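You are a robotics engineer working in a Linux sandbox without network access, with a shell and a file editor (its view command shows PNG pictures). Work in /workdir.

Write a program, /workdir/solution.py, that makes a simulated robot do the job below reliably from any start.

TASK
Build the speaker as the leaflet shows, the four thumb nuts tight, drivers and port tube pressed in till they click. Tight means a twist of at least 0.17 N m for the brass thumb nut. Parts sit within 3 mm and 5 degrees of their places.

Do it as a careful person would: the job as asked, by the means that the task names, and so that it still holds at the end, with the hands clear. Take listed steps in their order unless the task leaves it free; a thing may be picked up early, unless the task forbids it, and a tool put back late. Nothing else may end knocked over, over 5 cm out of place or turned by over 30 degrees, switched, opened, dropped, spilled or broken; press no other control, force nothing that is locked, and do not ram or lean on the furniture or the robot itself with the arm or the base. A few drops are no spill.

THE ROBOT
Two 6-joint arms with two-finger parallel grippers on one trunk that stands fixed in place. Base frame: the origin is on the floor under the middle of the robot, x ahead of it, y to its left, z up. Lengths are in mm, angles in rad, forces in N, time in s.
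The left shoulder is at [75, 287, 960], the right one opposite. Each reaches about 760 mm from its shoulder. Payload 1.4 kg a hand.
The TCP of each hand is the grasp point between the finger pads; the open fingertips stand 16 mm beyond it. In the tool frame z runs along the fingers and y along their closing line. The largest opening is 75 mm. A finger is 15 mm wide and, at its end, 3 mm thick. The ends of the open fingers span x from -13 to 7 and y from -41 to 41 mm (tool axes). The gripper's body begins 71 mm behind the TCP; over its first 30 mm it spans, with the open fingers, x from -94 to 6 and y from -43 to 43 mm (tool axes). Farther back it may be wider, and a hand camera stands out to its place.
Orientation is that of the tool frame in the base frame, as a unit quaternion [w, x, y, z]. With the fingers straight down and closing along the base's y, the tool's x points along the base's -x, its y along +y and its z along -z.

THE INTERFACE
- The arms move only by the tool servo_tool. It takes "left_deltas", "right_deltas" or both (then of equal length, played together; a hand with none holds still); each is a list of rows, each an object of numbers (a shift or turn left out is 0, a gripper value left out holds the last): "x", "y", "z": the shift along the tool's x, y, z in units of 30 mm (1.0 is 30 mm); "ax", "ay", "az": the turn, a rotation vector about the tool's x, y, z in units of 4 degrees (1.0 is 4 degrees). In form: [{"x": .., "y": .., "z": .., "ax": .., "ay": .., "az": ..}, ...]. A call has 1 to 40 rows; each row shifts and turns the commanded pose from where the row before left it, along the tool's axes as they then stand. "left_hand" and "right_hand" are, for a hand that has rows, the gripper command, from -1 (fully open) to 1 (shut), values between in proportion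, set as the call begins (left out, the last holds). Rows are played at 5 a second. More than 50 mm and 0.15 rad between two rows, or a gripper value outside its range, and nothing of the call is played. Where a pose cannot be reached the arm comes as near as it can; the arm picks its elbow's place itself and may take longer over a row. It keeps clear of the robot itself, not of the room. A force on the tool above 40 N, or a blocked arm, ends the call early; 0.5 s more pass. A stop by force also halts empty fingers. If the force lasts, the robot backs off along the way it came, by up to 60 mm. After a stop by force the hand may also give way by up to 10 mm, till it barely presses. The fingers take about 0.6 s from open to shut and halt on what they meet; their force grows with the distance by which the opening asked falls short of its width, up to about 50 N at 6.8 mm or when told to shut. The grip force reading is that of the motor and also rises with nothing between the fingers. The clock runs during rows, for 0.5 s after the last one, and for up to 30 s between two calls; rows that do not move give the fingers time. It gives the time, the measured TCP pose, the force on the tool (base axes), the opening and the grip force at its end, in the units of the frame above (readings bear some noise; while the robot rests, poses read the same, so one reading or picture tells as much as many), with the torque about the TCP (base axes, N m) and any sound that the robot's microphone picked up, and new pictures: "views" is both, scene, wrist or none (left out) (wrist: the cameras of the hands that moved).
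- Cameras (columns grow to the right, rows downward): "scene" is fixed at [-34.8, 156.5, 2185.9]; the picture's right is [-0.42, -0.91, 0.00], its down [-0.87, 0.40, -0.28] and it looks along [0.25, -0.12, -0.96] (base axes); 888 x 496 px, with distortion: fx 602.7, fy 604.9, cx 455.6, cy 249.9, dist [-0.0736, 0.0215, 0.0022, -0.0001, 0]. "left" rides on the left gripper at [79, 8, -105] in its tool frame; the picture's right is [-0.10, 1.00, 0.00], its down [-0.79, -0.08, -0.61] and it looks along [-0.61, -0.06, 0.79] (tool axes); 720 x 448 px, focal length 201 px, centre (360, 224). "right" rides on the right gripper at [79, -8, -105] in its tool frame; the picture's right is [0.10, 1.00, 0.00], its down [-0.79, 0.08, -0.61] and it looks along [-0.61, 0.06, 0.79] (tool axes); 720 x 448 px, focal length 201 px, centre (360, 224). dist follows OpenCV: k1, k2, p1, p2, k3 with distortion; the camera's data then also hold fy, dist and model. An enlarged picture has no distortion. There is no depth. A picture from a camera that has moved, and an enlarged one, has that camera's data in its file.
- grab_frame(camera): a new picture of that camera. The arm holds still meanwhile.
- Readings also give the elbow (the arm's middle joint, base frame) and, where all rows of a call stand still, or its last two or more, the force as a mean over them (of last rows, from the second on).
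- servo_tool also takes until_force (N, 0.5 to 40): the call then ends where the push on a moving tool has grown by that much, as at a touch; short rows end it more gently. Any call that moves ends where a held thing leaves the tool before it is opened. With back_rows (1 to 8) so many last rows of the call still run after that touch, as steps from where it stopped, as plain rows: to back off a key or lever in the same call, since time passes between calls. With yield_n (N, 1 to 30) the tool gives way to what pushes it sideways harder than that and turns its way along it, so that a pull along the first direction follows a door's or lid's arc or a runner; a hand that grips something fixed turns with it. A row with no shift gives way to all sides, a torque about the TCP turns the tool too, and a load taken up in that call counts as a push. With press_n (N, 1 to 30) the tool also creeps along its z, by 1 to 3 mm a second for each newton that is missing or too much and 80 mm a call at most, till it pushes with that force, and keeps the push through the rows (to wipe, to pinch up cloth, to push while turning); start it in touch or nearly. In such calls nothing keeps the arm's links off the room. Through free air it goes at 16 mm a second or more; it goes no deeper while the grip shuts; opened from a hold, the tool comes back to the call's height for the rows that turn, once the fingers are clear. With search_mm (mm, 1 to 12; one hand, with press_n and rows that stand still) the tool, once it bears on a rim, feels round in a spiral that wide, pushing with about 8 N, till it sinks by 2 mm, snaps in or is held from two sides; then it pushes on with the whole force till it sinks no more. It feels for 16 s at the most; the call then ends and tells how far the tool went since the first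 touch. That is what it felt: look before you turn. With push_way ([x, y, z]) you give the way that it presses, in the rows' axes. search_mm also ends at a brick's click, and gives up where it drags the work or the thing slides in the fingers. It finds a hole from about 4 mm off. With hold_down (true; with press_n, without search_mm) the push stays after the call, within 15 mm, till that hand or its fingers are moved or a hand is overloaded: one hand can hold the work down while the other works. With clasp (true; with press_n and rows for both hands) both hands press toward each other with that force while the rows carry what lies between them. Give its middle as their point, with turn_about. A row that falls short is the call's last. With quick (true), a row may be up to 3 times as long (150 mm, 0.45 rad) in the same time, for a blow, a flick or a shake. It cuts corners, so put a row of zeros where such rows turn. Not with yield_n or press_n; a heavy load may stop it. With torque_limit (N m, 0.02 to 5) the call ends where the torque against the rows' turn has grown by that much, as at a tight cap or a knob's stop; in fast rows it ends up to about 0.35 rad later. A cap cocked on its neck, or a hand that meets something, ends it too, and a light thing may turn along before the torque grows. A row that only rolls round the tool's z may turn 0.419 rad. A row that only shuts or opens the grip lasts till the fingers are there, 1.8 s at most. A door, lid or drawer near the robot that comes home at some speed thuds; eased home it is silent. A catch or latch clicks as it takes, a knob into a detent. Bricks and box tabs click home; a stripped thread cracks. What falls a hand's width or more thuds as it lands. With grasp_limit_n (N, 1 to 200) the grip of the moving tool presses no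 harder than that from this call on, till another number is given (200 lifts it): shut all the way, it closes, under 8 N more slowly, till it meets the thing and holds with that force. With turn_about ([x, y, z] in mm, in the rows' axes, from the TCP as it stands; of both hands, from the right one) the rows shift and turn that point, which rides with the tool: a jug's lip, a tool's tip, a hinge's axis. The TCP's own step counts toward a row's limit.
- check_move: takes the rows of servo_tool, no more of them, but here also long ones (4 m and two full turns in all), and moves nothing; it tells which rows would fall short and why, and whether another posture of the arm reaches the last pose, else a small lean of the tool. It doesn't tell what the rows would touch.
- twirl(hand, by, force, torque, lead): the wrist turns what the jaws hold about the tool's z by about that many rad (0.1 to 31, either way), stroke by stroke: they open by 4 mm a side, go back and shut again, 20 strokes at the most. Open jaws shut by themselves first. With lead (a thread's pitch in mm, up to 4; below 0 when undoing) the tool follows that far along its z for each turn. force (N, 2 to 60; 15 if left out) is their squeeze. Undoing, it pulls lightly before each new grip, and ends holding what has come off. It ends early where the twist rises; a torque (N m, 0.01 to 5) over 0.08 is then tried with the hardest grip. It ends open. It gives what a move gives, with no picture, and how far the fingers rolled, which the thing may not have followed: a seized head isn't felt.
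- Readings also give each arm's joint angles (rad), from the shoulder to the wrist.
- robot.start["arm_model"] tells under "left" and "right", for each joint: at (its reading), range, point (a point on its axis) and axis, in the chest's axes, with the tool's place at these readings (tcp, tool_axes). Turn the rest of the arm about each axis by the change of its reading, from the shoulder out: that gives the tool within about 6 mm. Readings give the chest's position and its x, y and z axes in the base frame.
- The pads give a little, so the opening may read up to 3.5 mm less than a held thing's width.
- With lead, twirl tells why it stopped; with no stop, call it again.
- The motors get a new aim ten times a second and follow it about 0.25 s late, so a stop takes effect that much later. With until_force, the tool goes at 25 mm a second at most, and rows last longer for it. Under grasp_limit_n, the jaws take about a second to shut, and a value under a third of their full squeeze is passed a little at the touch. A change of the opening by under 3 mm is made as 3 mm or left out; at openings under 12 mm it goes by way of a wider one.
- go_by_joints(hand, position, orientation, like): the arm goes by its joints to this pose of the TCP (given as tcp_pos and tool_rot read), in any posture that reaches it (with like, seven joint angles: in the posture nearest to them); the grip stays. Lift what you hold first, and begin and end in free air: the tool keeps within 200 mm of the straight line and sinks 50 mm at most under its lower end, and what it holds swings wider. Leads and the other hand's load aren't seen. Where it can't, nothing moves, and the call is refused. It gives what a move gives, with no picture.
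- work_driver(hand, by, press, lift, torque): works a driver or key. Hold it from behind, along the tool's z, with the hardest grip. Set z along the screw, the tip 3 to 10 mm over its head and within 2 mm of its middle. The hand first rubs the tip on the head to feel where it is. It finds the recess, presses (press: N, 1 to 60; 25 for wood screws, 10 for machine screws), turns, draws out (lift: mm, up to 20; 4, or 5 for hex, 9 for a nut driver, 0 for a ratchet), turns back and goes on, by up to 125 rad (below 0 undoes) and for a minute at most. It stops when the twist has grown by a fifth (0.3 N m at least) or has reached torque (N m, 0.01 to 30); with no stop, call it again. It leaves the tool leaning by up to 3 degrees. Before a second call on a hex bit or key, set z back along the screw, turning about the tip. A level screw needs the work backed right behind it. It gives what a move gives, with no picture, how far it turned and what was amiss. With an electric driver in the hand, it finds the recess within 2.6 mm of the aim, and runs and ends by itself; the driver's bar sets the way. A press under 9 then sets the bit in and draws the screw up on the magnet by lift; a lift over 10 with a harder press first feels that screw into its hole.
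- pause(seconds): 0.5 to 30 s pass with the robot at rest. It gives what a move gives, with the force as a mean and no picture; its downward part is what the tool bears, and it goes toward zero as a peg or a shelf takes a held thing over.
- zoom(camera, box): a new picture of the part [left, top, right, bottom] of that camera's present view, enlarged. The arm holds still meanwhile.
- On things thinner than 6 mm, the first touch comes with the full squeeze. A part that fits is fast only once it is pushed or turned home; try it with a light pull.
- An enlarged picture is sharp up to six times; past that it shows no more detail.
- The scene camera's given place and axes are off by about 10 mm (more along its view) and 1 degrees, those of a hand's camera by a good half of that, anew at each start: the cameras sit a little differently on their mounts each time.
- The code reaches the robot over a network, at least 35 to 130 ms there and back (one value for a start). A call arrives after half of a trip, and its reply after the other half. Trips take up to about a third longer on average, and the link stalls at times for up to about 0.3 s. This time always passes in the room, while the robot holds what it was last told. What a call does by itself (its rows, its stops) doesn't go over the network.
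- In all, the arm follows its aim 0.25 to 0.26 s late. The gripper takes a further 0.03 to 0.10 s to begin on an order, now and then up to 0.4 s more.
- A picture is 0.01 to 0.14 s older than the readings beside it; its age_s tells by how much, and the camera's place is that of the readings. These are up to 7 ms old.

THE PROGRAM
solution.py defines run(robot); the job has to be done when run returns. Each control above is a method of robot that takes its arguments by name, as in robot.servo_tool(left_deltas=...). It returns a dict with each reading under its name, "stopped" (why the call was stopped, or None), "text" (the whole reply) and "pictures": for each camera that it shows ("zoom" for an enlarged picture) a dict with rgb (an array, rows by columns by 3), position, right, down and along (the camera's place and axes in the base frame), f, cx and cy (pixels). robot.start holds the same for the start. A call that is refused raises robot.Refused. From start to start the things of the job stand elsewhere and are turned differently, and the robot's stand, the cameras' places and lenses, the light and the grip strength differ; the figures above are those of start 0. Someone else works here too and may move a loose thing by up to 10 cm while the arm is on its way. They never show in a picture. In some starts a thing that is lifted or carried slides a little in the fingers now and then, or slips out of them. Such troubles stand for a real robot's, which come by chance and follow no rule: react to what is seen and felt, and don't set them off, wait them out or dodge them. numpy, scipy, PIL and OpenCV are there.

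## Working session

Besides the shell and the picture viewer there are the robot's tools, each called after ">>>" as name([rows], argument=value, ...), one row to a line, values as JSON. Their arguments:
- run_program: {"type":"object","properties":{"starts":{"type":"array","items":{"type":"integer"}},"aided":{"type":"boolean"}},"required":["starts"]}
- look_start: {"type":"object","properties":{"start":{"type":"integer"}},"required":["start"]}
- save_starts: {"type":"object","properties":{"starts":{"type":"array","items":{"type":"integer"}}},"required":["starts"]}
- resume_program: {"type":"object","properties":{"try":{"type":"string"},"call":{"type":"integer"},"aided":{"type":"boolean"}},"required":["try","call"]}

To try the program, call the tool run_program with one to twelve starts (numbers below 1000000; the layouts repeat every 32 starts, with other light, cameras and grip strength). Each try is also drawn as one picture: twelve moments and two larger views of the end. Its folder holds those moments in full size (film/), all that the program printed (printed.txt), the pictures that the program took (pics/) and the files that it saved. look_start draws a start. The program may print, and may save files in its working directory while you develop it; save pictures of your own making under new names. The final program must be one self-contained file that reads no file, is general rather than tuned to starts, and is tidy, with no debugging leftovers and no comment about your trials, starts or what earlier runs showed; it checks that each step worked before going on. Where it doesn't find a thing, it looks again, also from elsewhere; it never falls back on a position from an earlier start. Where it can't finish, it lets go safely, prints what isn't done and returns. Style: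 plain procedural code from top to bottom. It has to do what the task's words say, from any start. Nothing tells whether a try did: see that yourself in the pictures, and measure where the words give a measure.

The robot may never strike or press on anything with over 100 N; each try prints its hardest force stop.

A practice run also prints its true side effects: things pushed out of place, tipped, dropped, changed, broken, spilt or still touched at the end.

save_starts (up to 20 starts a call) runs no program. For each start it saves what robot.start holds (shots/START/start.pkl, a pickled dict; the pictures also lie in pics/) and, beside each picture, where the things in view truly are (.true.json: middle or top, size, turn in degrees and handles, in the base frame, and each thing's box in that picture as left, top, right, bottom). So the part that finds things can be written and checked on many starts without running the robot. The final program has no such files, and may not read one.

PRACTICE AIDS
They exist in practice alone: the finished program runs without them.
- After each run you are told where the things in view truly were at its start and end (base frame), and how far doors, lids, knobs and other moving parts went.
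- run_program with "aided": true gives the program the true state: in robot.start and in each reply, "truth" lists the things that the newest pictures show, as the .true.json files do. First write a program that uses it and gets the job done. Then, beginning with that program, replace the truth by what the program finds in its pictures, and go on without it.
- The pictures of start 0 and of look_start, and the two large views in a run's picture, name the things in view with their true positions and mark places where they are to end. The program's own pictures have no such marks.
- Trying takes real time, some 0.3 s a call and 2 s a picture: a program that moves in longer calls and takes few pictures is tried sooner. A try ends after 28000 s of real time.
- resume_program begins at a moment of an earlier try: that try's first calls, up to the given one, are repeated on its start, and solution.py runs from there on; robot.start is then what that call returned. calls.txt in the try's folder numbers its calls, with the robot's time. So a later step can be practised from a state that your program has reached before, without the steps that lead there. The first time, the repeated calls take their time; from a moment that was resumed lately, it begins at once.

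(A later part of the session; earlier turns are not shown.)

```bash
cd /workdir && cat src/f_seeing.py
```

```text
# ---------------------------------------------------------------- pictures and edge fitting
# A shade mixes the logarithms of red, green and blue, in one or more ways. Going along an edge, it is higher on the left.

SHADES = {'wood': [(1.5, 0, -1.0)], 'light': [(0.33, 0.34, 0.33)], 'dark': [(-0.33, -0.34, -0.33)], 'green': [(-1.0, 1.5, -0.5)],
          'white': [(0, 0.3, 0.7)], 'orange': [(1.2, -0.7, -0.5)], 'yellow': [(0.3, 0.4, -0.7)], 'brass': [(0.3, 0.4, -0.7), (0.1, 0.1, 0.1)], 'red': [(0.9, -0.9, 0)],
          'lemon': [(-0.3, 1.0, -0.7)], 'grey': [(0.1, -1.0, 1.0), (0.2, 0.2, 0.2), (-0.2, -0.2, -0.2)],
          'timber': [(1.2, 0, -1.2), (0.25, 0.25, 0.25), (-0.25, -0.25, -0.25)]}
PICTURE = np.array([720, 448])


def to_pixels(view, points):
    local = apply(inv(view.pose), points)
    return local[..., :2] / np.maximum(local[..., 2:], 1.0) * view.f + view.centre


def on_plane(view, pixels, z):
    rays = np.c_[(pixels - view.centre) / view.f, np.ones(len(pixels))] @ view.pose[:3, :3].T
    return view.pose[:3, 3] + rays * (z - view.pose[2, 3]) / np.minimum(rays[:, 2:], -0.02)


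def camera_of(picture):
    return frame(picture['position'], np.c_[picture['right'], picture['down'], picture['along']])


def make_view(hand, picture, opening):
    colours = np.float32(picture['rgb']) + 12
    view = Record(hand=hand, opening=opening, told=camera_of(picture), f=picture['f'], centre=np.array([picture['cx'], picture['cy']]),
                  log=np.log(colours), smooth=cv2.GaussianBlur(colours, (0, 0), 0.9))
    locate_view(view)
    return view


def locate_view(view):
    """Give a view its true pose, and mask what the hand hides."""
    flaws = cell.flaws[view.hand]
    view.pose = true_mount(view.hand, flaws)
    hidden = np.zeros(PICTURE[::-1], 'uint8')
    for solid in fingers(view.opening) + [block(-96, 10, -52, 52, -85, -59)]:
        cv2.fillConvexPoly(hidden, cv2.convexHull(to_pixels(view, solid).astype('int32')), 1)
    view.free = 1 - cv2.dilate(hidden, np.ones((2 * int(2.5 + view.f / 250) + 1,) * 2))
    view.pose = true_camera(view.hand, flaws, view.told)


@lru_cache(20)
def shade(view, name, blur=1):
    return np.atleast_3d(cv2.GaussianBlur(view.log @ np.float32(SHADES[name]).T, (0, 0), blur))


def lookup(image, pixels):
    x, y = (np.clip(pixels[..., k], 0, PICTURE[k] - 1).astype('int32') for k in (0, 1))
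    return image[y, x]


def in_sight(view, pixels):
    return ((pixels > 3) & (pixels < PICTURE - 3)).all(-1) & (lookup(view.free, pixels) > 0)


def unhidden(points, eye, things):
    """Which of the points can be seen from the eye past these things."""
    seen = np.ones(len(points), bool)
    for thing in things:
        enter, leave = crossings(apply(inv(thing.pose), points), apply(inv(thing.pose), eye), thing.kind.planes, 0.5)
        seen &= (np.maximum(enter, 0) > np.minimum(leave, 1)).all(1)
    return seen


def visible_edges(view, kind, pose, screens):
    """A thing's edge points that this view should show, by shade, in the thing's frame."""
    eye = view.pose[:3, 3]
    groups = kind.edges(apply(inv(pose), eye), pose[2, :3])
    points = apply(pose, np.vstack([edges[:, :3] for _, edges in groups]))
    seen = in_sight(view, to_pixels(view, points))
    ray = apply(pose, kind.middle) - eye
    near = [thing for thing in screens
            if np.linalg.norm(np.cross(unit(ray), middle(thing) - eye)) < kind.size + thing.kind.size]
    seen[seen] = unhidden(points[seen], eye, near + [SimpleNamespace(kind=kind, pose=pose)])
    ends = np.cumsum([len(edges) for _, edges in groups])
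    return [(name, edges[keep]) for (name, edges), keep in zip(groups, np.split(seen, ends)) if keep.any()]


def edge_pixels(view, pose, edges):
    points = apply(pose, edges[:, :3])
    pixels = to_pixels(view, points)
    along = unit(to_pixels(view, points + 0.2 * edges[:, 3:] @ pose[:3, :3].T) - pixels)
    return points, pixels, np.c_[-along[:, 1], along[:, 0]]


def match_edges(view, pose, groups, reach):
    """Rows of: the edge point, the pixel at which its edge was found, the edge's normal, and its strength."""
    steps = np.arange(-reach - 1.5, reach + 1.6, 0.5)
    found = [np.zeros((0, 8))]
    for name, edges in groups:
        _, pixels, normals = edge_pixels(view, pose, edges)
        across = pixels[:, None] + steps[:, None] * normals[:, None]
        colours = cv2.remap(view.smooth, np.float32(across - 0.5), None, cv2.INTER_LINEAR, borderMode=cv2.BORDER_REPLICATE)
        profile = colours / colours.mean(1, keepdims=True) @ np.transpose(SHADES[name])
        drop = (profile[:, :-4] - profile[:, 4:]).max(-1) * in_sight(view, across[:, 2:-2])
        appeal = np.minimum(drop, 0.15 + 0.2 * drop) * np.exp(-0.5 * (steps[2:-2] / reach) ** 2)
        best = np.argmax(appeal[:, 1:-1], 1) + 1
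        before, peak, after = (drop[np.arange(len(best)), best + k] for k in (-1, 0, 1))
        offset = steps[best + 2] + 0.5 * np.clip(0.5 * (before - after) / np.minimum(before - 2 * peak + after, -1e-9), -1, 1)
        found.append(np.c_[edges[:, :3], pixels + offset[:, None] * normals, normals, np.clip(peak / 0.08, 0, 1)])
    return np.vstack(found)


def fit(views, kind, start, prior, spread, screens=(), reaches=(8, 5, 3, 2), axes=np.eye(3)):
    """Bring a thing's edges onto those in the pictures. The spread (mm, degrees, along the axes) holds the pose near the prior."""
    pose, root = start, np.kron(np.eye(2), axes) / np.r_[spread[:3], np.radians(spread[3:])]
    firm = root @ root.T
    grains = [max(1.0, 0.3 * view.f / np.linalg.norm(start[:3, 3] - view.pose[:3, 3])) for view in views]
    for turn, reach in enumerate(reaches):
        if turn in (0, len(reaches) - 2):
            groups = [visible_edges(view, kind, pose, screens) for view in views]
        matches = [match_edges(view, pose, group, reach * grain) for view, group, grain in zip(views, groups, grains)]
        strength = np.concatenate([found[:, 7] for found in matches])
        for _ in range(4):
            misses, slopes = [], []
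            for view, found, grain in zip(views, matches, grains):
                points, normals = apply(pose, found[:, :3]), found[:, 5:7]
                local = apply(inv(view.pose), points)
                pull = np.c_[normals, -(normals * local[:, :2]).sum(1) / local[:, 2]] * view.f / local[:, 2:] @ view.pose[:3, :3].T
                misses.append(((found[:, 3:5] - to_pixels(view, points)) * normals).sum(1) / grain)
                slopes.append(np.c_[pull, np.cross(points - pose[:3, 3], pull)] / grain)
            miss, slope = np.concatenate(misses), np.vstack(slopes)
            weight = strength / (1 + (miss / (0.3 * reach)) ** 2) ** 2 / 2
            info = slope.T * weight @ slope
            pose = nudge(pose, np.linalg.solve(info + firm, slope.T * weight @ miss + firm @ twist_between(pose, prior)))
    good = strength * np.exp(-(miss / 1.2) ** 4)
    return SimpleNamespace(pose=pose, info=info, shown=len(good), count=good.sum(), share=good.sum() / (len(good) + 12))


def search(views, kind, guesses, span, screens=(), keep=3):
    """Shift each guess over the table's plane; return the poses whose edges agree best with the pictures."""
    grid = np.mgrid[-1:1:21j, -1:1:21j, 0:1].reshape(3, -1).T * span
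    ranked = []
    for pose in guesses:
        score, count = np.zeros(len(grid)), 8
        for view in views:
            blur = int(np.clip(round(span / 14 * view.f / np.linalg.norm(pose[:3, 3] - view.pose[:3, 3])), 1, 9))
            for name, edges in visible_edges(view, kind, pose, screens):
                points, _, normals = edge_pixels(view, pose, edges[::2 + len(edges) // 40])
                pixels = to_pixels(view, points + grid[:, None])
                inner, outer = pixels - blur * normals, pixels + blur * normals
                drop = (lookup(shade(view, name, blur), inner) - lookup(shade(view, name, blur), outer)).max(-1)
                score += (np.clip(drop, -0.2, 0.2) * in_sight(view, inner) * in_sight(view, outer)).sum(1)
                count += len(points)
        ranked.append((score.max() / count, shift(*grid[score.argmax()]) @ pose))
    return [pose for _, pose in sorted(ranked, key=lambda entry: -entry[0])[:keep]]
```

```bash
cd /workdir && cat src/g_survey.py
```

```text
# ---------------------------------------------------------------- finding things

# Viewpoints of the right hand (x, y, z, yaw, tilt); the left hand's are their mirror images.
VIEWPOINTS = [(300, -230, 1005, 0, 8), (330, -60, 990, -20, 5), (440, -130, 975, 85, 12), (490, -200, 945, 0, 15),
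              (430, -260, 965, -75, 8), (400, -350, 965, 25, 15)]
FINGERTIPS = np.array([6.0, 0.0, 16.0])


def snap(hand, box=(0, 0, *PICTURE)):
    picture = call('zoom', camera=hand, box=[float(side) for side in box])['pictures']['zoom']
    return make_view(hand, picture, width(hand))


def new_thing(kind, pose):
    """A thing gets a place, which is its pose in the cabinet's frame, once it is part of the speaker."""
    thing = Record(kind=kind, pose=pose, place=None, done=False)
    cell.things.append(thing)
    return thing


def screens(*left_out):
    """The things that may hide another."""
    return [thing for thing in cell.things if thing not in left_out and thing.kind not in (BOARD, CHEST)]


def find_fingertips(view):
    """Where the middle between the fingertips lies in the camera's frame."""
    view = Record(**{**vars(view), 'pose': cell.mounts[view.hand], 'free': np.ones_like(view.free)})
    tips = define('fingertips', [block(-9, 0, -9, 9, 90, 99)], lambda eye, up: [('dark', fingertip_edges(view.opening))])
    guesses = search([view], tips, [shift(*view.pose[:3, 2] * depth) for depth in range(-24, 25, 4)], 14)
    best = max((fit([view], tips, guess, guess, [9, 9, 9, 0.05, 0.05, 0.6]) for guess in guesses), key=lambda found: found.count)
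    return apply(inv(view.pose) @ best.pose, FINGERTIPS), best.share


def weigh(info):
    """The matrix that turns a sighting's pose error into standard deviations."""
    floor = np.diag(np.r_[0.5, 0.5, 0.5, 0.0015, 0.0015, 0.0015] ** 2)
    values, vectors = np.linalg.eigh(info @ np.linalg.inv(np.eye(6) + floor @ info))
    return np.sqrt(np.maximum(values, 0))[:, None] * vectors.T


def sighting(view, thing, found):
    return SimpleNamespace(view=view, thing=thing, seen=inv(view.pose) @ found.pose, axes=view.pose[:3, :3], weights=weigh(found.info))


def calibrate(sightings, views):
    """Find the arms' flaws, and the landmarks' places on the table, that explain all sightings."""
    marks = [thing for thing in cell.things if any(s.thing is thing for s in sightings)]
    which = np.array([[thing is s.thing for thing in marks].index(True) for s in sightings])
    hands = np.array([s.view.hand for s in sightings])
    told, seen, weights = (np.array(values) for values in zip(*[(s.view.told, s.seen, s.weights) for s in sightings]))
    places = np.array([thing.pose for thing in marks])

    def unpack(x):
        flaws = dict(zip(HANDS, FLAWS_USUAL + FLAWS_SPREAD * x[:42].reshape(2, 21)))
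        dx, dy, turn = x[42:].reshape(-1, 3).T
        return flaws, shift(dx, dy) @ places @ spin('z', turn)

    def misses(x):
        flaws, poses = unpack(x)
        cameras, tips = told.copy(), []
        for hand in set(hands):
            cameras[hands == hand] = true_camera(hand, flaws[hand], told[hands == hand])
            tips.append((apply(inv(true_mount(hand, flaws[hand])), FINGERTIPS) - cell.fingertips[hand]) / 0.2)
        errors = (weights @ twist_between(poses[which], cameras @ seen)[..., None])[..., 0]
        errors /= (1 + (errors ** 2).sum(1, keepdims=True) / 20) ** 0.35
        return np.r_[errors.ravel(), np.ravel(tips), x[:42]]

    start = np.r_[((np.array([cell.flaws[hand] for hand in HANDS]) - FLAWS_USUAL) / FLAWS_SPREAD).ravel(), np.zeros(3 * len(marks))]
    cell.flaws, poses = unpack(least_squares(misses, start, max_nfev=25, ftol=1e-4).x)
    for thing, pose in zip(marks, poses):
        thing.pose = pose
    for view in views:
        locate_view(view)


def sight(view, thing, span, tilt):
    """A sighting of a landmark that may be off by that many mm and degrees, or None."""
    others = screens(thing)
    guesses = search([view], thing.kind, thing.pose @ spin('z', np.array([-1, 0, 1]) * tilt), span, others, 2)
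    reaches = (span / 3, span / 5, 8, 5, 3, 2) if span > 24 else (5, 3, 2)
    fits = [fit([view], thing.kind, guess, guess, [span] * 3 + [tilt] * 3, others, reaches) for guess in guesses]
    best = max(fits, key=lambda found: found.count)
    return sighting(view, thing, best) if best.count > 50 and best.share > 0.4 else None


def table_grid(z, step=4):
    return np.stack(np.broadcast_arrays(*np.mgrid[170:800:step, -680:680:step], z), -1).astype(float)


def guess_board(view):
    """Where the board on the camera's own side lies, going by the front part of its green surface."""
    grid = table_grid(BOARD_TOP)
    pixels = to_pixels(view, grid)
    usable = in_sight(view, pixels) & (grid[..., 1] * FEET[view.hand][1, 3] > 0)
    green = lookup(shade(view, 'green'), pixels)[..., 0]
    patch = np.float32(usable & (green > np.percentile(green[usable], 95) - 0.17))
    cover = cv2.blur(patch, (67, 20), borderType=cv2.BORDER_CONSTANT)
    score = cover - np.pad(cover, ((20, 0), (0, 0)))[:-20]
    return shift(*grid[np.unravel_index(score.argmax(), score.shape)] + (114, 0, 0))


def support(x, y):
    """The height of the surface under a place."""
    on_board = any((np.abs(apply(inv(board.pose), (x, y, 0))[:2]) < (160, 140)).all() for board in cell.boards)
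    return BOARD_TOP if on_board else TABLE


def likely_places(views, kind, near, radius):
    """Free places at which most views show a patch of this kind's shape and colour, the likeliest first."""
    shape = apply(kind.rests[0], kind.points)
    grid = table_grid(TABLE + shape[:, 2].max())
    left, right = (board.pose[:3, 3] for board in cell.boards)
    within = ((grid[..., :2] > (cell.table_front + 10, right[1] - 250)) & (grid[..., :2] < (right[0] + 280, left[1] + 250))).all(-1)
    plans = []
    for view in views:
        pixels = to_pixels(view, grid)
        steep = unit(view.pose[:3, 3] - grid)[..., 2] > 0.55
        plan = np.ma.masked_array(lookup(shade(view, kind.colour), pixels)[..., 0], ~(in_sight(view, pixels) & within & steep))
        plans.append(plan - np.ma.median(plan))
    plan = np.maximum(np.float32(np.ma.median(np.ma.stack(plans), 0).filled(0)), -0.25)
    half = int(kind.size / 4) + 6
    headings = np.arange(0, 180, 7.5) if kind.size > 100 else np.zeros(1)
    scores = []
    for turn in headings:
        outer = apply(spin('z', turn), shape) if kind.size > 100 else ring(0.5 * kind.size + 3, 0)
        inner = cv2.fillConvexPoly(np.zeros((2 * half + 1,) * 2, 'float32'), cv2.convexHull(np.int32(outer[:, 1::-1] / 4 + half + 0.5)), 1)
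        around = cv2.dilate(inner, np.ones((11, 11))) - cv2.dilate(inner, np.ones((3, 3)))
        scores.append(cv2.filter2D(plan, -1, inner / inner.sum() - around / around.sum(), borderType=cv2.BORDER_CONSTANT))
    score, turn = np.max(scores, 0), headings[np.argmax(scores, 0)]
    taken = height_map(standing(), 4)[tuple((grid[..., :2] - MAP_CORNER).astype(int).transpose(2, 0, 1))] > BOARD_TOP + 5
    peaks = (score == ndimage.maximum_filter(score, half)) & within & ~taken
    peaks &= np.linalg.norm(grid[..., :2] - near[:2], axis=-1) < radius
    order = np.argsort(-score[peaks])[:12]
    return shift(*grid[peaks][order].T) @ spin('z', turn[peaks][order])


def best_views(views, point, count):
    usable = [view for view in views if in_sight(view, to_pixels(view, point + block(-12, 12, -12, 12, 0, 0))).all()
              and unhidden(point[None], view.pose[:3, 3], screens())[0]]
    return sorted(usable, key=lambda view: np.linalg.norm((view.pose[:3, 3] - point) * (1.5, 1.5, 1)) / view.f)[:count]


def recognise(views, kind, place, span, others):
    """The best fit of a kind of thing, resting in any of its ways near a place."""
    guesses = shift(z=support(*place[:2, 3]) - place[2, 3]) @ place @ kind.rests
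    guesses = search(views, kind, guesses, span, others, 4) + search(views, kind, guesses[:1], span, others, 1)
    fits = [fit(views, kind, guess, guess, [15, 15, 5, 8, 8, 15], others) for guess in guesses]
    return max(fits, key=lambda found: found.share + 0.04 * (found.pose[2, 2] > 0.98))


def refit(views, thing, span, spread, axes=np.eye(3)):
    """The best fit of a thing near where it is thought to be."""
    others = screens(thing)
    turn = [0] if thing.kind.symmetry is ROUND or span < 4 else [-spread[5] / 2, 0, spread[5] / 2]
    guesses = [thing.pose, *search(views, thing.kind, thing.pose @ spin('z', turn), span, others, 1)]
    fits = [fit(views, thing.kind, guess, thing.pose, spread, others, axes=axes) for guess in guesses]
    return max(fits, key=lambda found: found.count)


def find(views, kind, near, radius):
    """The pose of a thing of this kind that is not known yet, or None."""
    best = None
    for place in likely_places(views, kind, near, radius):
        close = best_views(views, place[:3, 3], 3)
        found = close and recognise(close, kind, place, min(0.4 * kind.size + 4, 24), screens())
        if found and found.share > (best.share if best else 0.58):
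            best = found
            if found.share > 0.7:
                break
    return best and best.pose


def sight_all(views, things, span, tilt):
    return [seen for view in views for thing in things if (seen := sight(view, thing, span, tilt))]


def find_leaflet(views):
    """The leaflet stands behind the boards."""
    behind = np.mean([board.pose[0, 3] for board in cell.boards]) + 205
    near = best_views(views, np.array([behind + 20, 50, TABLE + 40]), 5)
    guesses = product(shift(behind, np.arange(-200, 301, 100), TABLE), spin('z', [-8, -4, 0, 4, 8]))
    fits = [fit(near, LEAFLET, guess, guess, [40, 40, 3, 1, 1, 8], screens(), (20, 12, 8, 5, 3, 2))
            for guess in search(near, LEAFLET, guesses, 60, screens(), 4)]
    return max(fits, key=lambda found: found.count)


def learn_arms(views):
    """Find the boards, the cabinet and the baffle, and calibrate both arms on them."""
    own = {hand: [view for view in views if view.hand == hand] for hand in HANDS}
    cell.boards = [new_thing(BOARD, guess_board(own[hand][0])) for hand in HANDS]
    sightings = []
    for number, pair in enumerate(zip(*own.values())):
        for view, board in zip(pair, cell.boards):
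            sightings += sight_all([view], [board], 36 if number else 60, 3 if number else 6)
        calibrate(sightings, views)
    for hand, board in zip(HANDS, cell.boards[::-1]):
        sightings += sight_all(own[hand][:2], [board], 60, 3)
    calibrate(sightings, views)
    cell.table_front = min(board.pose[0, 3] for board in cell.boards) - 205
    left, right = (board.pose[:3, 3] for board in cell.boards)
    for kind, near, z in ((CABINET, (left + right) / 2, RIM), (BAFFLE, left, BOARD_TOP + 26)):
        pose = find(views, kind, near, 260)
        if pose is None:
            raise Trouble(f'the {kind.name} was not found')
        new_thing(kind, level(pose, z))
    for span in (20, 8):
        sightings = sight_all(views, cell.things[-4:], span, 1)
        calibrate(sightings, views)
    cell.cabinet, cell.speaker_known = cell.things[-2], True
    cell.cabinet.place = np.eye(4)


def look_round(hand, aside=0.0):
    """Take wide pictures of the table from all of a hand's viewpoints, shifted that far toward the middle."""
    side = -np.sign(FEET[hand][1, 3])
    views = []
    for x, y, z, yaw, tilt in VIEWPOINTS:
        travel(hand, stance(x - aside / 2, side * (y + aside), z, side * yaw, tilt), 0 if hand in cell.fingertips else None)
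        if hand not in cell.fingertips:
            cell.fingertips[hand], _ = find_fingertips(snap(hand, (270, 160, 450, 272)))
            cell.flaws[hand][15:18] = FINGERTIPS - apply(cell.mounts[hand], cell.fingertips[hand])
            grip(hand, 0)
        views.append(snap(hand))
    return views


def parts(kind):
    return [thing for thing in cell.things if thing.kind is kind]


def loose(kind):
    return [thing for thing in parts(kind) if thing.place is None]


def missing():
    return [kind for kind, step in STEPS.items() for _ in range(len(step.places) - len(parts(kind)))]


def forget(thing):
    cell.things.remove(thing)
    cell.last_seen[thing.kind] = middle(thing)


def landmark():
    """The part of the speaker that shows best where it stands."""
    return next((thing for thing in parts(BAFFLE) if thing.place is not None), cell.cabinet)


def put_speaker(pose):
    """Note the pose of the speaker's landmark, and so of all its parts."""
    origin = pose @ inv(landmark().place)
    for thing in cell.things:
        if thing.place is not None:
            thing.pose = origin @ thing.place


def level_speaker():
    """Drop the slight lean that close looks have added up to."""
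    mark = landmark()
    put_speaker(level(mark.pose, support(*mark.pose[:2, 3]) + RIM - TABLE + mark.place[2, 3]))


def views_of(views, thing):
    top = apply(thing.pose, thing.kind.points)[:, 2].max()
    return best_views(views, np.r_[middle(thing)[:2], top + 2], 3)


def find_speaker(views):
    """Look for the speaker where it stood, then all round there. Tells whether it was found."""
    mark = landmark()
    close = views_of(views, mark)
    others = [thing for thing in screens() if thing.place is None]
    for turns, span in (([0], 12), (np.arange(-90, 91, 6), 110)):
        guesses = search(close, mark.kind, mark.pose @ spin('z', turns), span, others, 6) if close else []
        for guess in guesses:
            found = fit(close, mark.kind, guess, guess, [15, 15, 2, 0.5, 0.5, 8], others, (14, 8, 5, 3, 2))
            if found.share > 0.55:
                put_speaker(found.pose)
                return True
    return False


def take_stock(views):
    """Follow the loose parts, forget those that are not where they were, and look for all that are missing."""
    for thing in [thing for kind in STEPS for thing in loose(kind)]:
        close = [view for view in views_of(views, thing) if np.linalg.norm(view.pose[:3, 3] - middle(thing)) < 330]
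        if close:
            found = refit(close, thing, 12, [8, 8, 1, 1, 1, 6])
            if found.shown > 30 and found.count < 0.4 * found.shown:
                forget(thing)
            elif found.share > 0.55 and gap(found.pose, thing.pose)[0] > 3:
                thing.pose = found.pose
    for kind in missing():
        pose = find(views, kind, cell.last_seen[kind], 340)
        if pose is not None:
            new_thing(kind, pose)


def look_again(enough, near):
    """Look from more and more places, beginning with the hand that is nearer to a point, until enough is known."""
    hands = sorted(HANDS, key=lambda hand: np.linalg.norm(FEET[hand][:3, 3] - near))
    views = [snap(cell.active)]
    for hand, aside in [(None, 0)] + [(hand, aside) for aside in (30, -25) for hand in hands]:
        views += look_round(hand, aside) if hand else []
        cell.speaker_known = find_speaker(views) or cell.speaker_known
        take_stock(views)
        if cell.speaker_known and enough():
            return True
    return False


def find_missing():
    if missing():
        look_again(lambda: not missing(), cell.last_seen[missing()[0]])


def start_up(robot):
    cell.robot, cell.readings, cell.sounds = robot, dict(robot.start), ''
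    cell.lenses = {hand: robot.start['pictures'][hand] for hand in HANDS}
    cell.mounts = {hand: inv(read_tool(hand)) @ camera_of(cell.lenses[hand]) for hand in HANDS}
    cell.flaws = {hand: FLAWS_USUAL.copy() for hand in HANDS}
    cell.aims = {hand: read_tool(hand) for hand in HANDS}
    cell.lags = {hand: np.zeros(6) for hand in HANDS}
    cell.things, cell.fingertips, cell.held, cell.active, cell.bad_grasps = [], {}, None, 'right', []
    new_thing(CHEST, np.eye(4))


def find_everything(views):
    learn_arms(views)
    new_thing(LEAFLET, find_leaflet(views).pose)
    left, right = (board.pose[:3, 3] for board in cell.boards)
    cell.last_seen = {kind: right if kind.symmetry is ROUND else left for kind in STEPS}
    holder = cell.boards[0].pose @ BRACE_HOLDER
    found = recognise(best_views(views, holder[:3, 3], 3), BRACE, holder, 15, screens())
    if found.share > 0.55:
        new_thing(BRACE, found.pose)
    take_stock(views)


def survey():
    for aside in (0, 30, -25):
        try:
            find_everything(look_round('left', aside) + look_round('right', aside))
            break
        except Trouble as trouble:
            print(f'{trouble}; looking again')
            del cell.things[1:]
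    else:
        raise Defeat('the work place was not recognised')
```

```bash
cd /workdir && cat src/h_planning.py src/i_handling.py
```

```text
# ---------------------------------------------------------------- planning

HOVER = 50.0
GAPE = 14.0
DETOUR = 0.45
NUT_OPENING = 38.0


def clearance_maps(*left_out):
    return [(worth, height_map(standing(*left_out), margin)) for worth, margin in ((0.4, 1), (0.75, 4), (1.0, 8))]


def tilt_of(tools):
    return np.degrees(np.arccos(np.clip(-tools[..., 2, 2], -1, 1)))


def comfort(hand, tools, opening=None, maps=(), least=0.5):
    """From 1 down to 0: how well the hand can come straight down to these poses."""
    merit = np.zeros(len(tools))
    which = np.flatnonzero((tools[:, 2, 2] < -0.62) & (np.abs(tools[:, 2, 1]) < 0.36))
    joints = np.minimum(leeway(hand, tools[which]), leeway(hand, shift(z=HOVER) @ tools[which]))
    which, joints = which[joints > 0], joints[joints > 0]
    clear = which
    merit[which] = 0.0 if maps else 1.0
    for worth, heights in maps:
        clear = clear[headroom(heights, tools[clear], hand_points(opening)) > least]
        merit[clear] = worth
    merit[which] *= (1 - np.exp(-joints / 7)) * (1 - np.maximum(tilt_of(tools[which]) - 8, 0) / 100 - np.abs(tools[which, 2, 1]))
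    return merit


def holds(kind):
    """Every way to hold a kind of thing: the hand, the span and the tool's pose in the thing's frame."""
    return [(hand, span, grasp) for hand in HANDS for span, grasps in kind.grips for grasp in grasps]


def comforts(kind, poses, gape, maps=(), least=0.5):
    """The comfort of each hold (last axis) on a thing at these poses (first axis) in each of its symmetries."""
    poses = product(poses, kind.symmetry)
    merit = [comfort(hand, product(poses, grasps), span + gape, maps, least).reshape(-1, len(kind.symmetry), len(grasps))
             for hand in HANDS for span, grasps in kind.grips]
    return np.concatenate(merit, -1)


def hold_tools(kind, poses):
    """The tool's poses that go with the comforts."""
    return product(poses, kind.symmetry, [grasp for _, _, grasp in holds(kind)]).reshape(len(poses), len(kind.symmetry), -1, 4, 4)


def takes(thing, gape, maps, least):
    """The merit of each hold on a thing where it lies: its comfort, the camera's view of the thing, and how it has worked so far."""
    merit = comforts(thing.kind, thing.pose[None], gape, maps, least)[0]
    tools = hold_tools(thing.kind, thing.pose[None])[0][merit > 0]
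    eyes = apply(shift(z=HOVER) @ tools, cell.mounts['left'][:3, 3] * (1, 0, 1))
    sight = np.linspace(tools[:, :3, 3] + 10 * UP, eyes, 30).reshape(-1, 3)
    seen = (headroom(maps[0][1], shift(*sight.T), np.zeros((1, 3))) > 0).reshape(30, -1).all(0)
    failures = sum(np.less(np.transpose(gap(tools, bad)), (20, 25)).all(-1) for bad in cell.bad_grasps)
    merit[merit > 0] *= np.where(seen, 1, 0.4) * 0.5 ** failures
    return merit


def free_poses(thing, step, margin):
    """Poses in which a thing can be set down between the boards or on the right one."""
    left, right = (board.pose[:3, 3] for board in cell.boards)
    spots = [shift(x, y, support(x, y)) for x in np.arange(cell.table_front + 45, right[0] + 120, step)
             for y in np.arange(right[1] - 100, left[1] - 160, step)]
    poses = product(spots, thing.kind.stages)
    corners = apply(poses, np.vstack(thing.kind.solids)[::3])
    on_table = corners[..., 0].min(1) > cell.table_front + 12
    poses = poses[on_table]
    return poses[headroom(height_map(standing(thing), margin), poses, thing.kind.points) > -2]


def plan_move(thing, goals, gape, worth=1.0):
    """The first move on a thing's best way to one of the goals, with stops on the table to change the hold."""
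    kind, maps = thing.kind, clearance_maps(thing)
    for take_gape, least in ((GAPE, 0.5), (8, 0.5), (5, -6)):
        take = takes(thing, take_gape, maps, least)
        if take.max() > 0.15:
            break
    put = comforts(kind, goals, gape, maps) * np.reshape(worth, (-1, 1, 1))
    if kind is not CABINET:
        put *= np.clip((48 - tilt_of(hold_tools(kind, goals))) / 20, 0.15, 1)
    places, last = goals, len(goals)
    if (take.max(0) * put.max((0, 1))).max() < DETOUR * 0.7:
        stops = free_poses(thing, 45, 12)
        stops = stops[::1 + len(stops) // 250]
        there = comforts(kind, stops, GAPE, maps)
        onward = put.max((0, 1))
        for _ in range(3):
            via = there * DETOUR * (there * onward).max((1, 2), keepdims=True, initial=0)
            onward = np.maximum(onward, via.max((0, 1), initial=0))
        places, put = np.vstack([goals, stops]), np.vstack([put, via])
    merit = take.max(0) * put
    place, turn, hold = np.unravel_index(merit.argmax(), merit.shape)
    hand, span, grasp = holds(kind)[hold]
    return SimpleNamespace(hand=hand, span=span, grasp=grasp, relabel=kind.symmetry[take[:, hold].argmax()], merit=merit.max(),
                           opening=min(span + take_gape, 75), least=least, goal=places[place] @ kind.symmetry[turn], final=place < last)


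def plan_cabinet():
    """The cabinet's next move to where all of the job is in good reach, or None if it may stay."""
    cabinet = cell.cabinet
    places = np.vstack([cabinet.pose[None], free_poses(cabinet, 15, 7)])
    studs = apply(places, np.c_[STUDS, np.zeros(4)])
    far = np.min([np.linalg.norm((studs - foot[:3, 3])[..., :2], axis=-1) for foot in FEET.values()], 0).max(1)
    worth = np.clip((560 - far) / 120, 0.02, 1) * np.clip((studs[..., 0].min(1) - 225) / 50, 0.02, 1)
    for thing in cell.things:
        if thing.kind in (BAFFLE, BRACE):
            take = comforts(thing.kind, thing.pose[None], GAPE).max(1)
            worth *= (take * comforts(thing.kind, places @ STEPS[thing.kind].places[0], GAPE).max(1)).max(1) / max(take.max(), 0.01)
    if worth[0] > 0.6 * worth.max():
        return None
    best = np.argsort(-worth)[:200]
    return plan_move(cabinet, places[best], GAPE, (worth[best] / worth.max()) ** 2)


def plan_stop(hand):
    """The best pose in which to set the held thing down as it is held now."""
    thing = cell.held
    stops = product(np.vstack([cell.taken_from[None], free_poses(thing, 45, 12)]), thing.kind.symmetry)
    merit = comfort(hand, stops @ inv(cell.in_hand), width(hand) + 10, clearance_maps())
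    merit *= np.exp(-np.linalg.norm(stops[:, :2, 3] - cell.taken_from[:2, 3], axis=1) / 300)
    return stops[merit.argmax()]


def plan_arc(nut):
    """The hand that can turn a nut farthest in one stroke, and its holds on the nut along that stroke."""
    heights = height_map(standing(nut), 3)
    arcs = []
    for lean in (0, 10, 20, 30):
        grasps = product(shift(z=-5), spin('z', np.arange(0, -720, -7.5)), spin('y', 180 - lean), shift(z=-12))
        tools = nut.pose @ grasps
        clear = headroom(heights, tools, hand_points(NUT_OPENING)) > 0
        for hand in HANDS:
            room = np.minimum(leeway(hand, tools), leeway(hand, shift(z=25) @ tools))
            runs, count = ndimage.label(clear & (room > 4))
            arcs += [(np.minimum(room, 15)[runs == run].sum() * (1 - lean / 60), hand, grasps[runs == run])
                     for run in range(1, count + 1) if np.sum(runs == run) > 5]
    if not arcs:
        raise Trouble('a thumb nut is out of reach')
    return max(arcs, key=lambda arc: arc[0])[1:]


# ---------------------------------------------------------------- looking closely, taking and setting down

def look(hand, thing, margin=8.0):
    """An enlarged picture of a thing and what lies round it."""
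    lens = cell.lenses[hand]
    mount = true_mount(hand, cell.flaws[hand])
    if cell.held:
        cell.held.pose = tool(hand) @ cell.in_hand
    points = apply(thing.pose, np.vstack(thing.kind.solids))
    wide = SimpleNamespace(pose=tool(hand) @ mount, f=lens['f'], centre=np.array([lens['cx'], lens['cy']]))
    pixels = np.clip(to_pixels(wide, np.vstack([points + offset for offset in block(*[-margin, margin] * 2, 0, 0)])), 0, PICTURE)
    size = PICTURE * np.clip((np.ptp(pixels, axis=0) / PICTURE).max(), 1 / 6, 1)
    corner = np.clip((pixels.min(0) + pixels.max(0) - size) / 2, 0, PICTURE - size)
    view = snap(hand, (*corner, *(corner + size)))
    view.tool = view.pose @ inv(mount)
    if cell.held:
        cell.held.pose = view.tool @ cell.in_hand
    return view


def check_speaker(hand, span=3):
    """Look at the speaker and correct the poses of all its parts."""
    mark = landmark()
    found = refit([look(hand, mark)], mark, span, [span, span, 1.5, 0.4, 0.4, span / 2])
    if found.share < 0.5:
        cell.speaker_known = find_speaker([snap(hand)])
        raise Trouble('the speaker is not where it was')
    put_speaker(found.pose)


def check(hand, thing):
    """Look closely at a loose part and correct its pose."""
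    view = look(hand, thing, 14)
    found = refit([view], thing, 12, [8, 8, 3, 6, 6, 8])
    other = recognise([view], thing.kind, shift(*middle(thing)), 12, screens(thing))
    found = other if other.share > found.share + 0.06 else found
    if found.shown < 25:
        return
    if found.count < 0.5 * found.shown + 3:
        forget(thing)
        raise Trouble(f'the {thing.kind.name} is not where it was')
    upright = level(found.pose, support(*found.pose[:2, 3]) + thing.kind.rests[0][2, 3])
    if np.all(np.less(gap(found.pose, upright), 5)):
        found = fit([view], thing.kind, found.pose, upright, [8, 8, 1, 0.4, 0.4, 6], screens(thing), (8, 5, 3, 2))
    thing.pose = found.pose


def holding(hand):
    return -5 < width(hand) - cell.span < 7 and cell.readings[hand + '_grasp_force'] > 2


def check_hold(hand):
    """Look at the held part and correct its pose in the hand. Tells whether it was seen there."""
    if not holding(hand):
        raise Trouble(f'the {cell.held.kind.name} is not in the hand')
    view = look(hand, cell.held, 12)
    for span, spread in ((3, [2, 0.5, 2, 1.5, 3, 1.5]), (9, [8, 0.8, 8, 2, 15, 2])):
        found = refit([view], cell.held, span, spread, view.tool[:3, :3])
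        if found.share > 0.5:
            cell.held.pose, cell.in_hand = found.pose, inv(view.tool) @ found.pose
            return True
    return False


def fits_between(hand, goal, opening, least, *left_out):
    """Whether the hand can still be at a pose that has changed since it was planned."""
    return leeway(hand, goal) > -2 and headroom(height_map(standing(*left_out), 1), goal[None], hand_points(opening))[0] > least


def take(thing, plan, force=200):
    """Pick a thing up. Tells whether it did, which it does not where things have moved since the plan was made."""
    hand = plan.hand
    grasp = plan.relabel @ plan.grasp
    planned = thing.pose @ grasp
    travel(hand, shift(z=HOVER) @ planned, opening=plan.opening)
    known = len(missing())
    take_stock([snap(hand)])
    if thing not in cell.things or len(missing()) > known:
        return False
    if thing is cell.cabinet:
        check_speaker(hand, 12)
    else:
        check(hand, thing)
    goal = thing.pose @ grasp
    if np.any(np.greater(gap(goal, planned), (15, 15))):
        return False
    cell.bad_grasps.append(goal)
    if not fits_between(hand, goal, plan.opening, plan.least - 6, thing):
        return False
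    come_down(hand, goal, HOVER - 8, pace=9)
    if gap(tool(hand), goal)[0] > 6:
        raise Trouble(f'something is in the way at the {thing.kind.name}')
    grip(hand, 0, force)
    thing.pose = thing.pose @ plan.relabel
    cell.held, cell.span, cell.taken_from, cell.in_hand = thing, plan.span, thing.pose, inv(tool(hand)) @ thing.pose
    cell.in_hand[1, 3] = inv(plan.grasp)[1, 3]
    if not holding(hand):
        raise Trouble(f'the {thing.kind.name} was missed')
    push(hand, shift(z=HOVER) @ goal, pace=12)
    note_lag(hand)
    if not holding(hand):
        raise Trouble(f'the {thing.kind.name} has slipped out of the hand')
    return True


def let_go(hand, gape, rise=HOVER):
    """Take the strain off the arm, part the jaws and go up."""
    here = tool(hand)
    cell.lags[hand] *= 0
    push(hand, here)
    thing, cell.held = cell.held, None
    thing.pose = here @ cell.in_hand
    grip(hand, min(cell.span + gape, 75))
    push(hand, shift(z=8) @ here, shift(z=rise) @ here, pace=12)


def set_down(hand, pose):
    """Put the held thing on the table or a board."""
    thing = cell.held
    travel(hand, shift(z=25) @ pose @ inv(cell.in_hand))
    if thing is not cell.cabinet:
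        check_hold(hand)
    push(hand, shift(z=6) @ pose @ inv(cell.in_hand))
    cell.lags[hand] *= 0
    push(hand, shift(z=-3) @ pose @ inv(cell.in_hand), pace=3)
    let_go(hand, 10)
    if thing is cell.cabinet:
        put_speaker(pose)
        check_speaker(hand, 15)
    else:
        found = recognise([look(hand, thing, 25)], thing.kind, level(shift(*middle(thing)) @ spin('z', heading(pose)), TABLE), 14, screens(thing))
        thing.pose = found.pose if found.share > 0.5 else thing.pose


def get_clear():
    """After trouble: put down what is still held, free the fingers and go up."""
    hand = cell.active
    if cell.held and holding(hand):
        push(hand, shift(z=HOVER + 25) @ tool(hand), pace=10)
        renew_aim(hand)
        return set_down(hand, plan_stop(hand))
    if cell.held is cell.cabinet:
        put_speaker(level(tool(hand) @ cell.in_hand, RIM))
        cell.speaker_known = False
    elif cell.held:
        cell.held.pose = tool(hand) @ cell.in_hand
        forget(cell.held)
    cell.held = None
    cell.lags[hand] *= 0
    if cell.readings[hand + '_grasp_force'] > 2:
        grip(hand, min(width(hand) + 10, 75))
    push(hand, shift(z=max(900 - tool(hand)[2, 3], 10)) @ tool(hand), pace=12)
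    renew_aim(hand)
```

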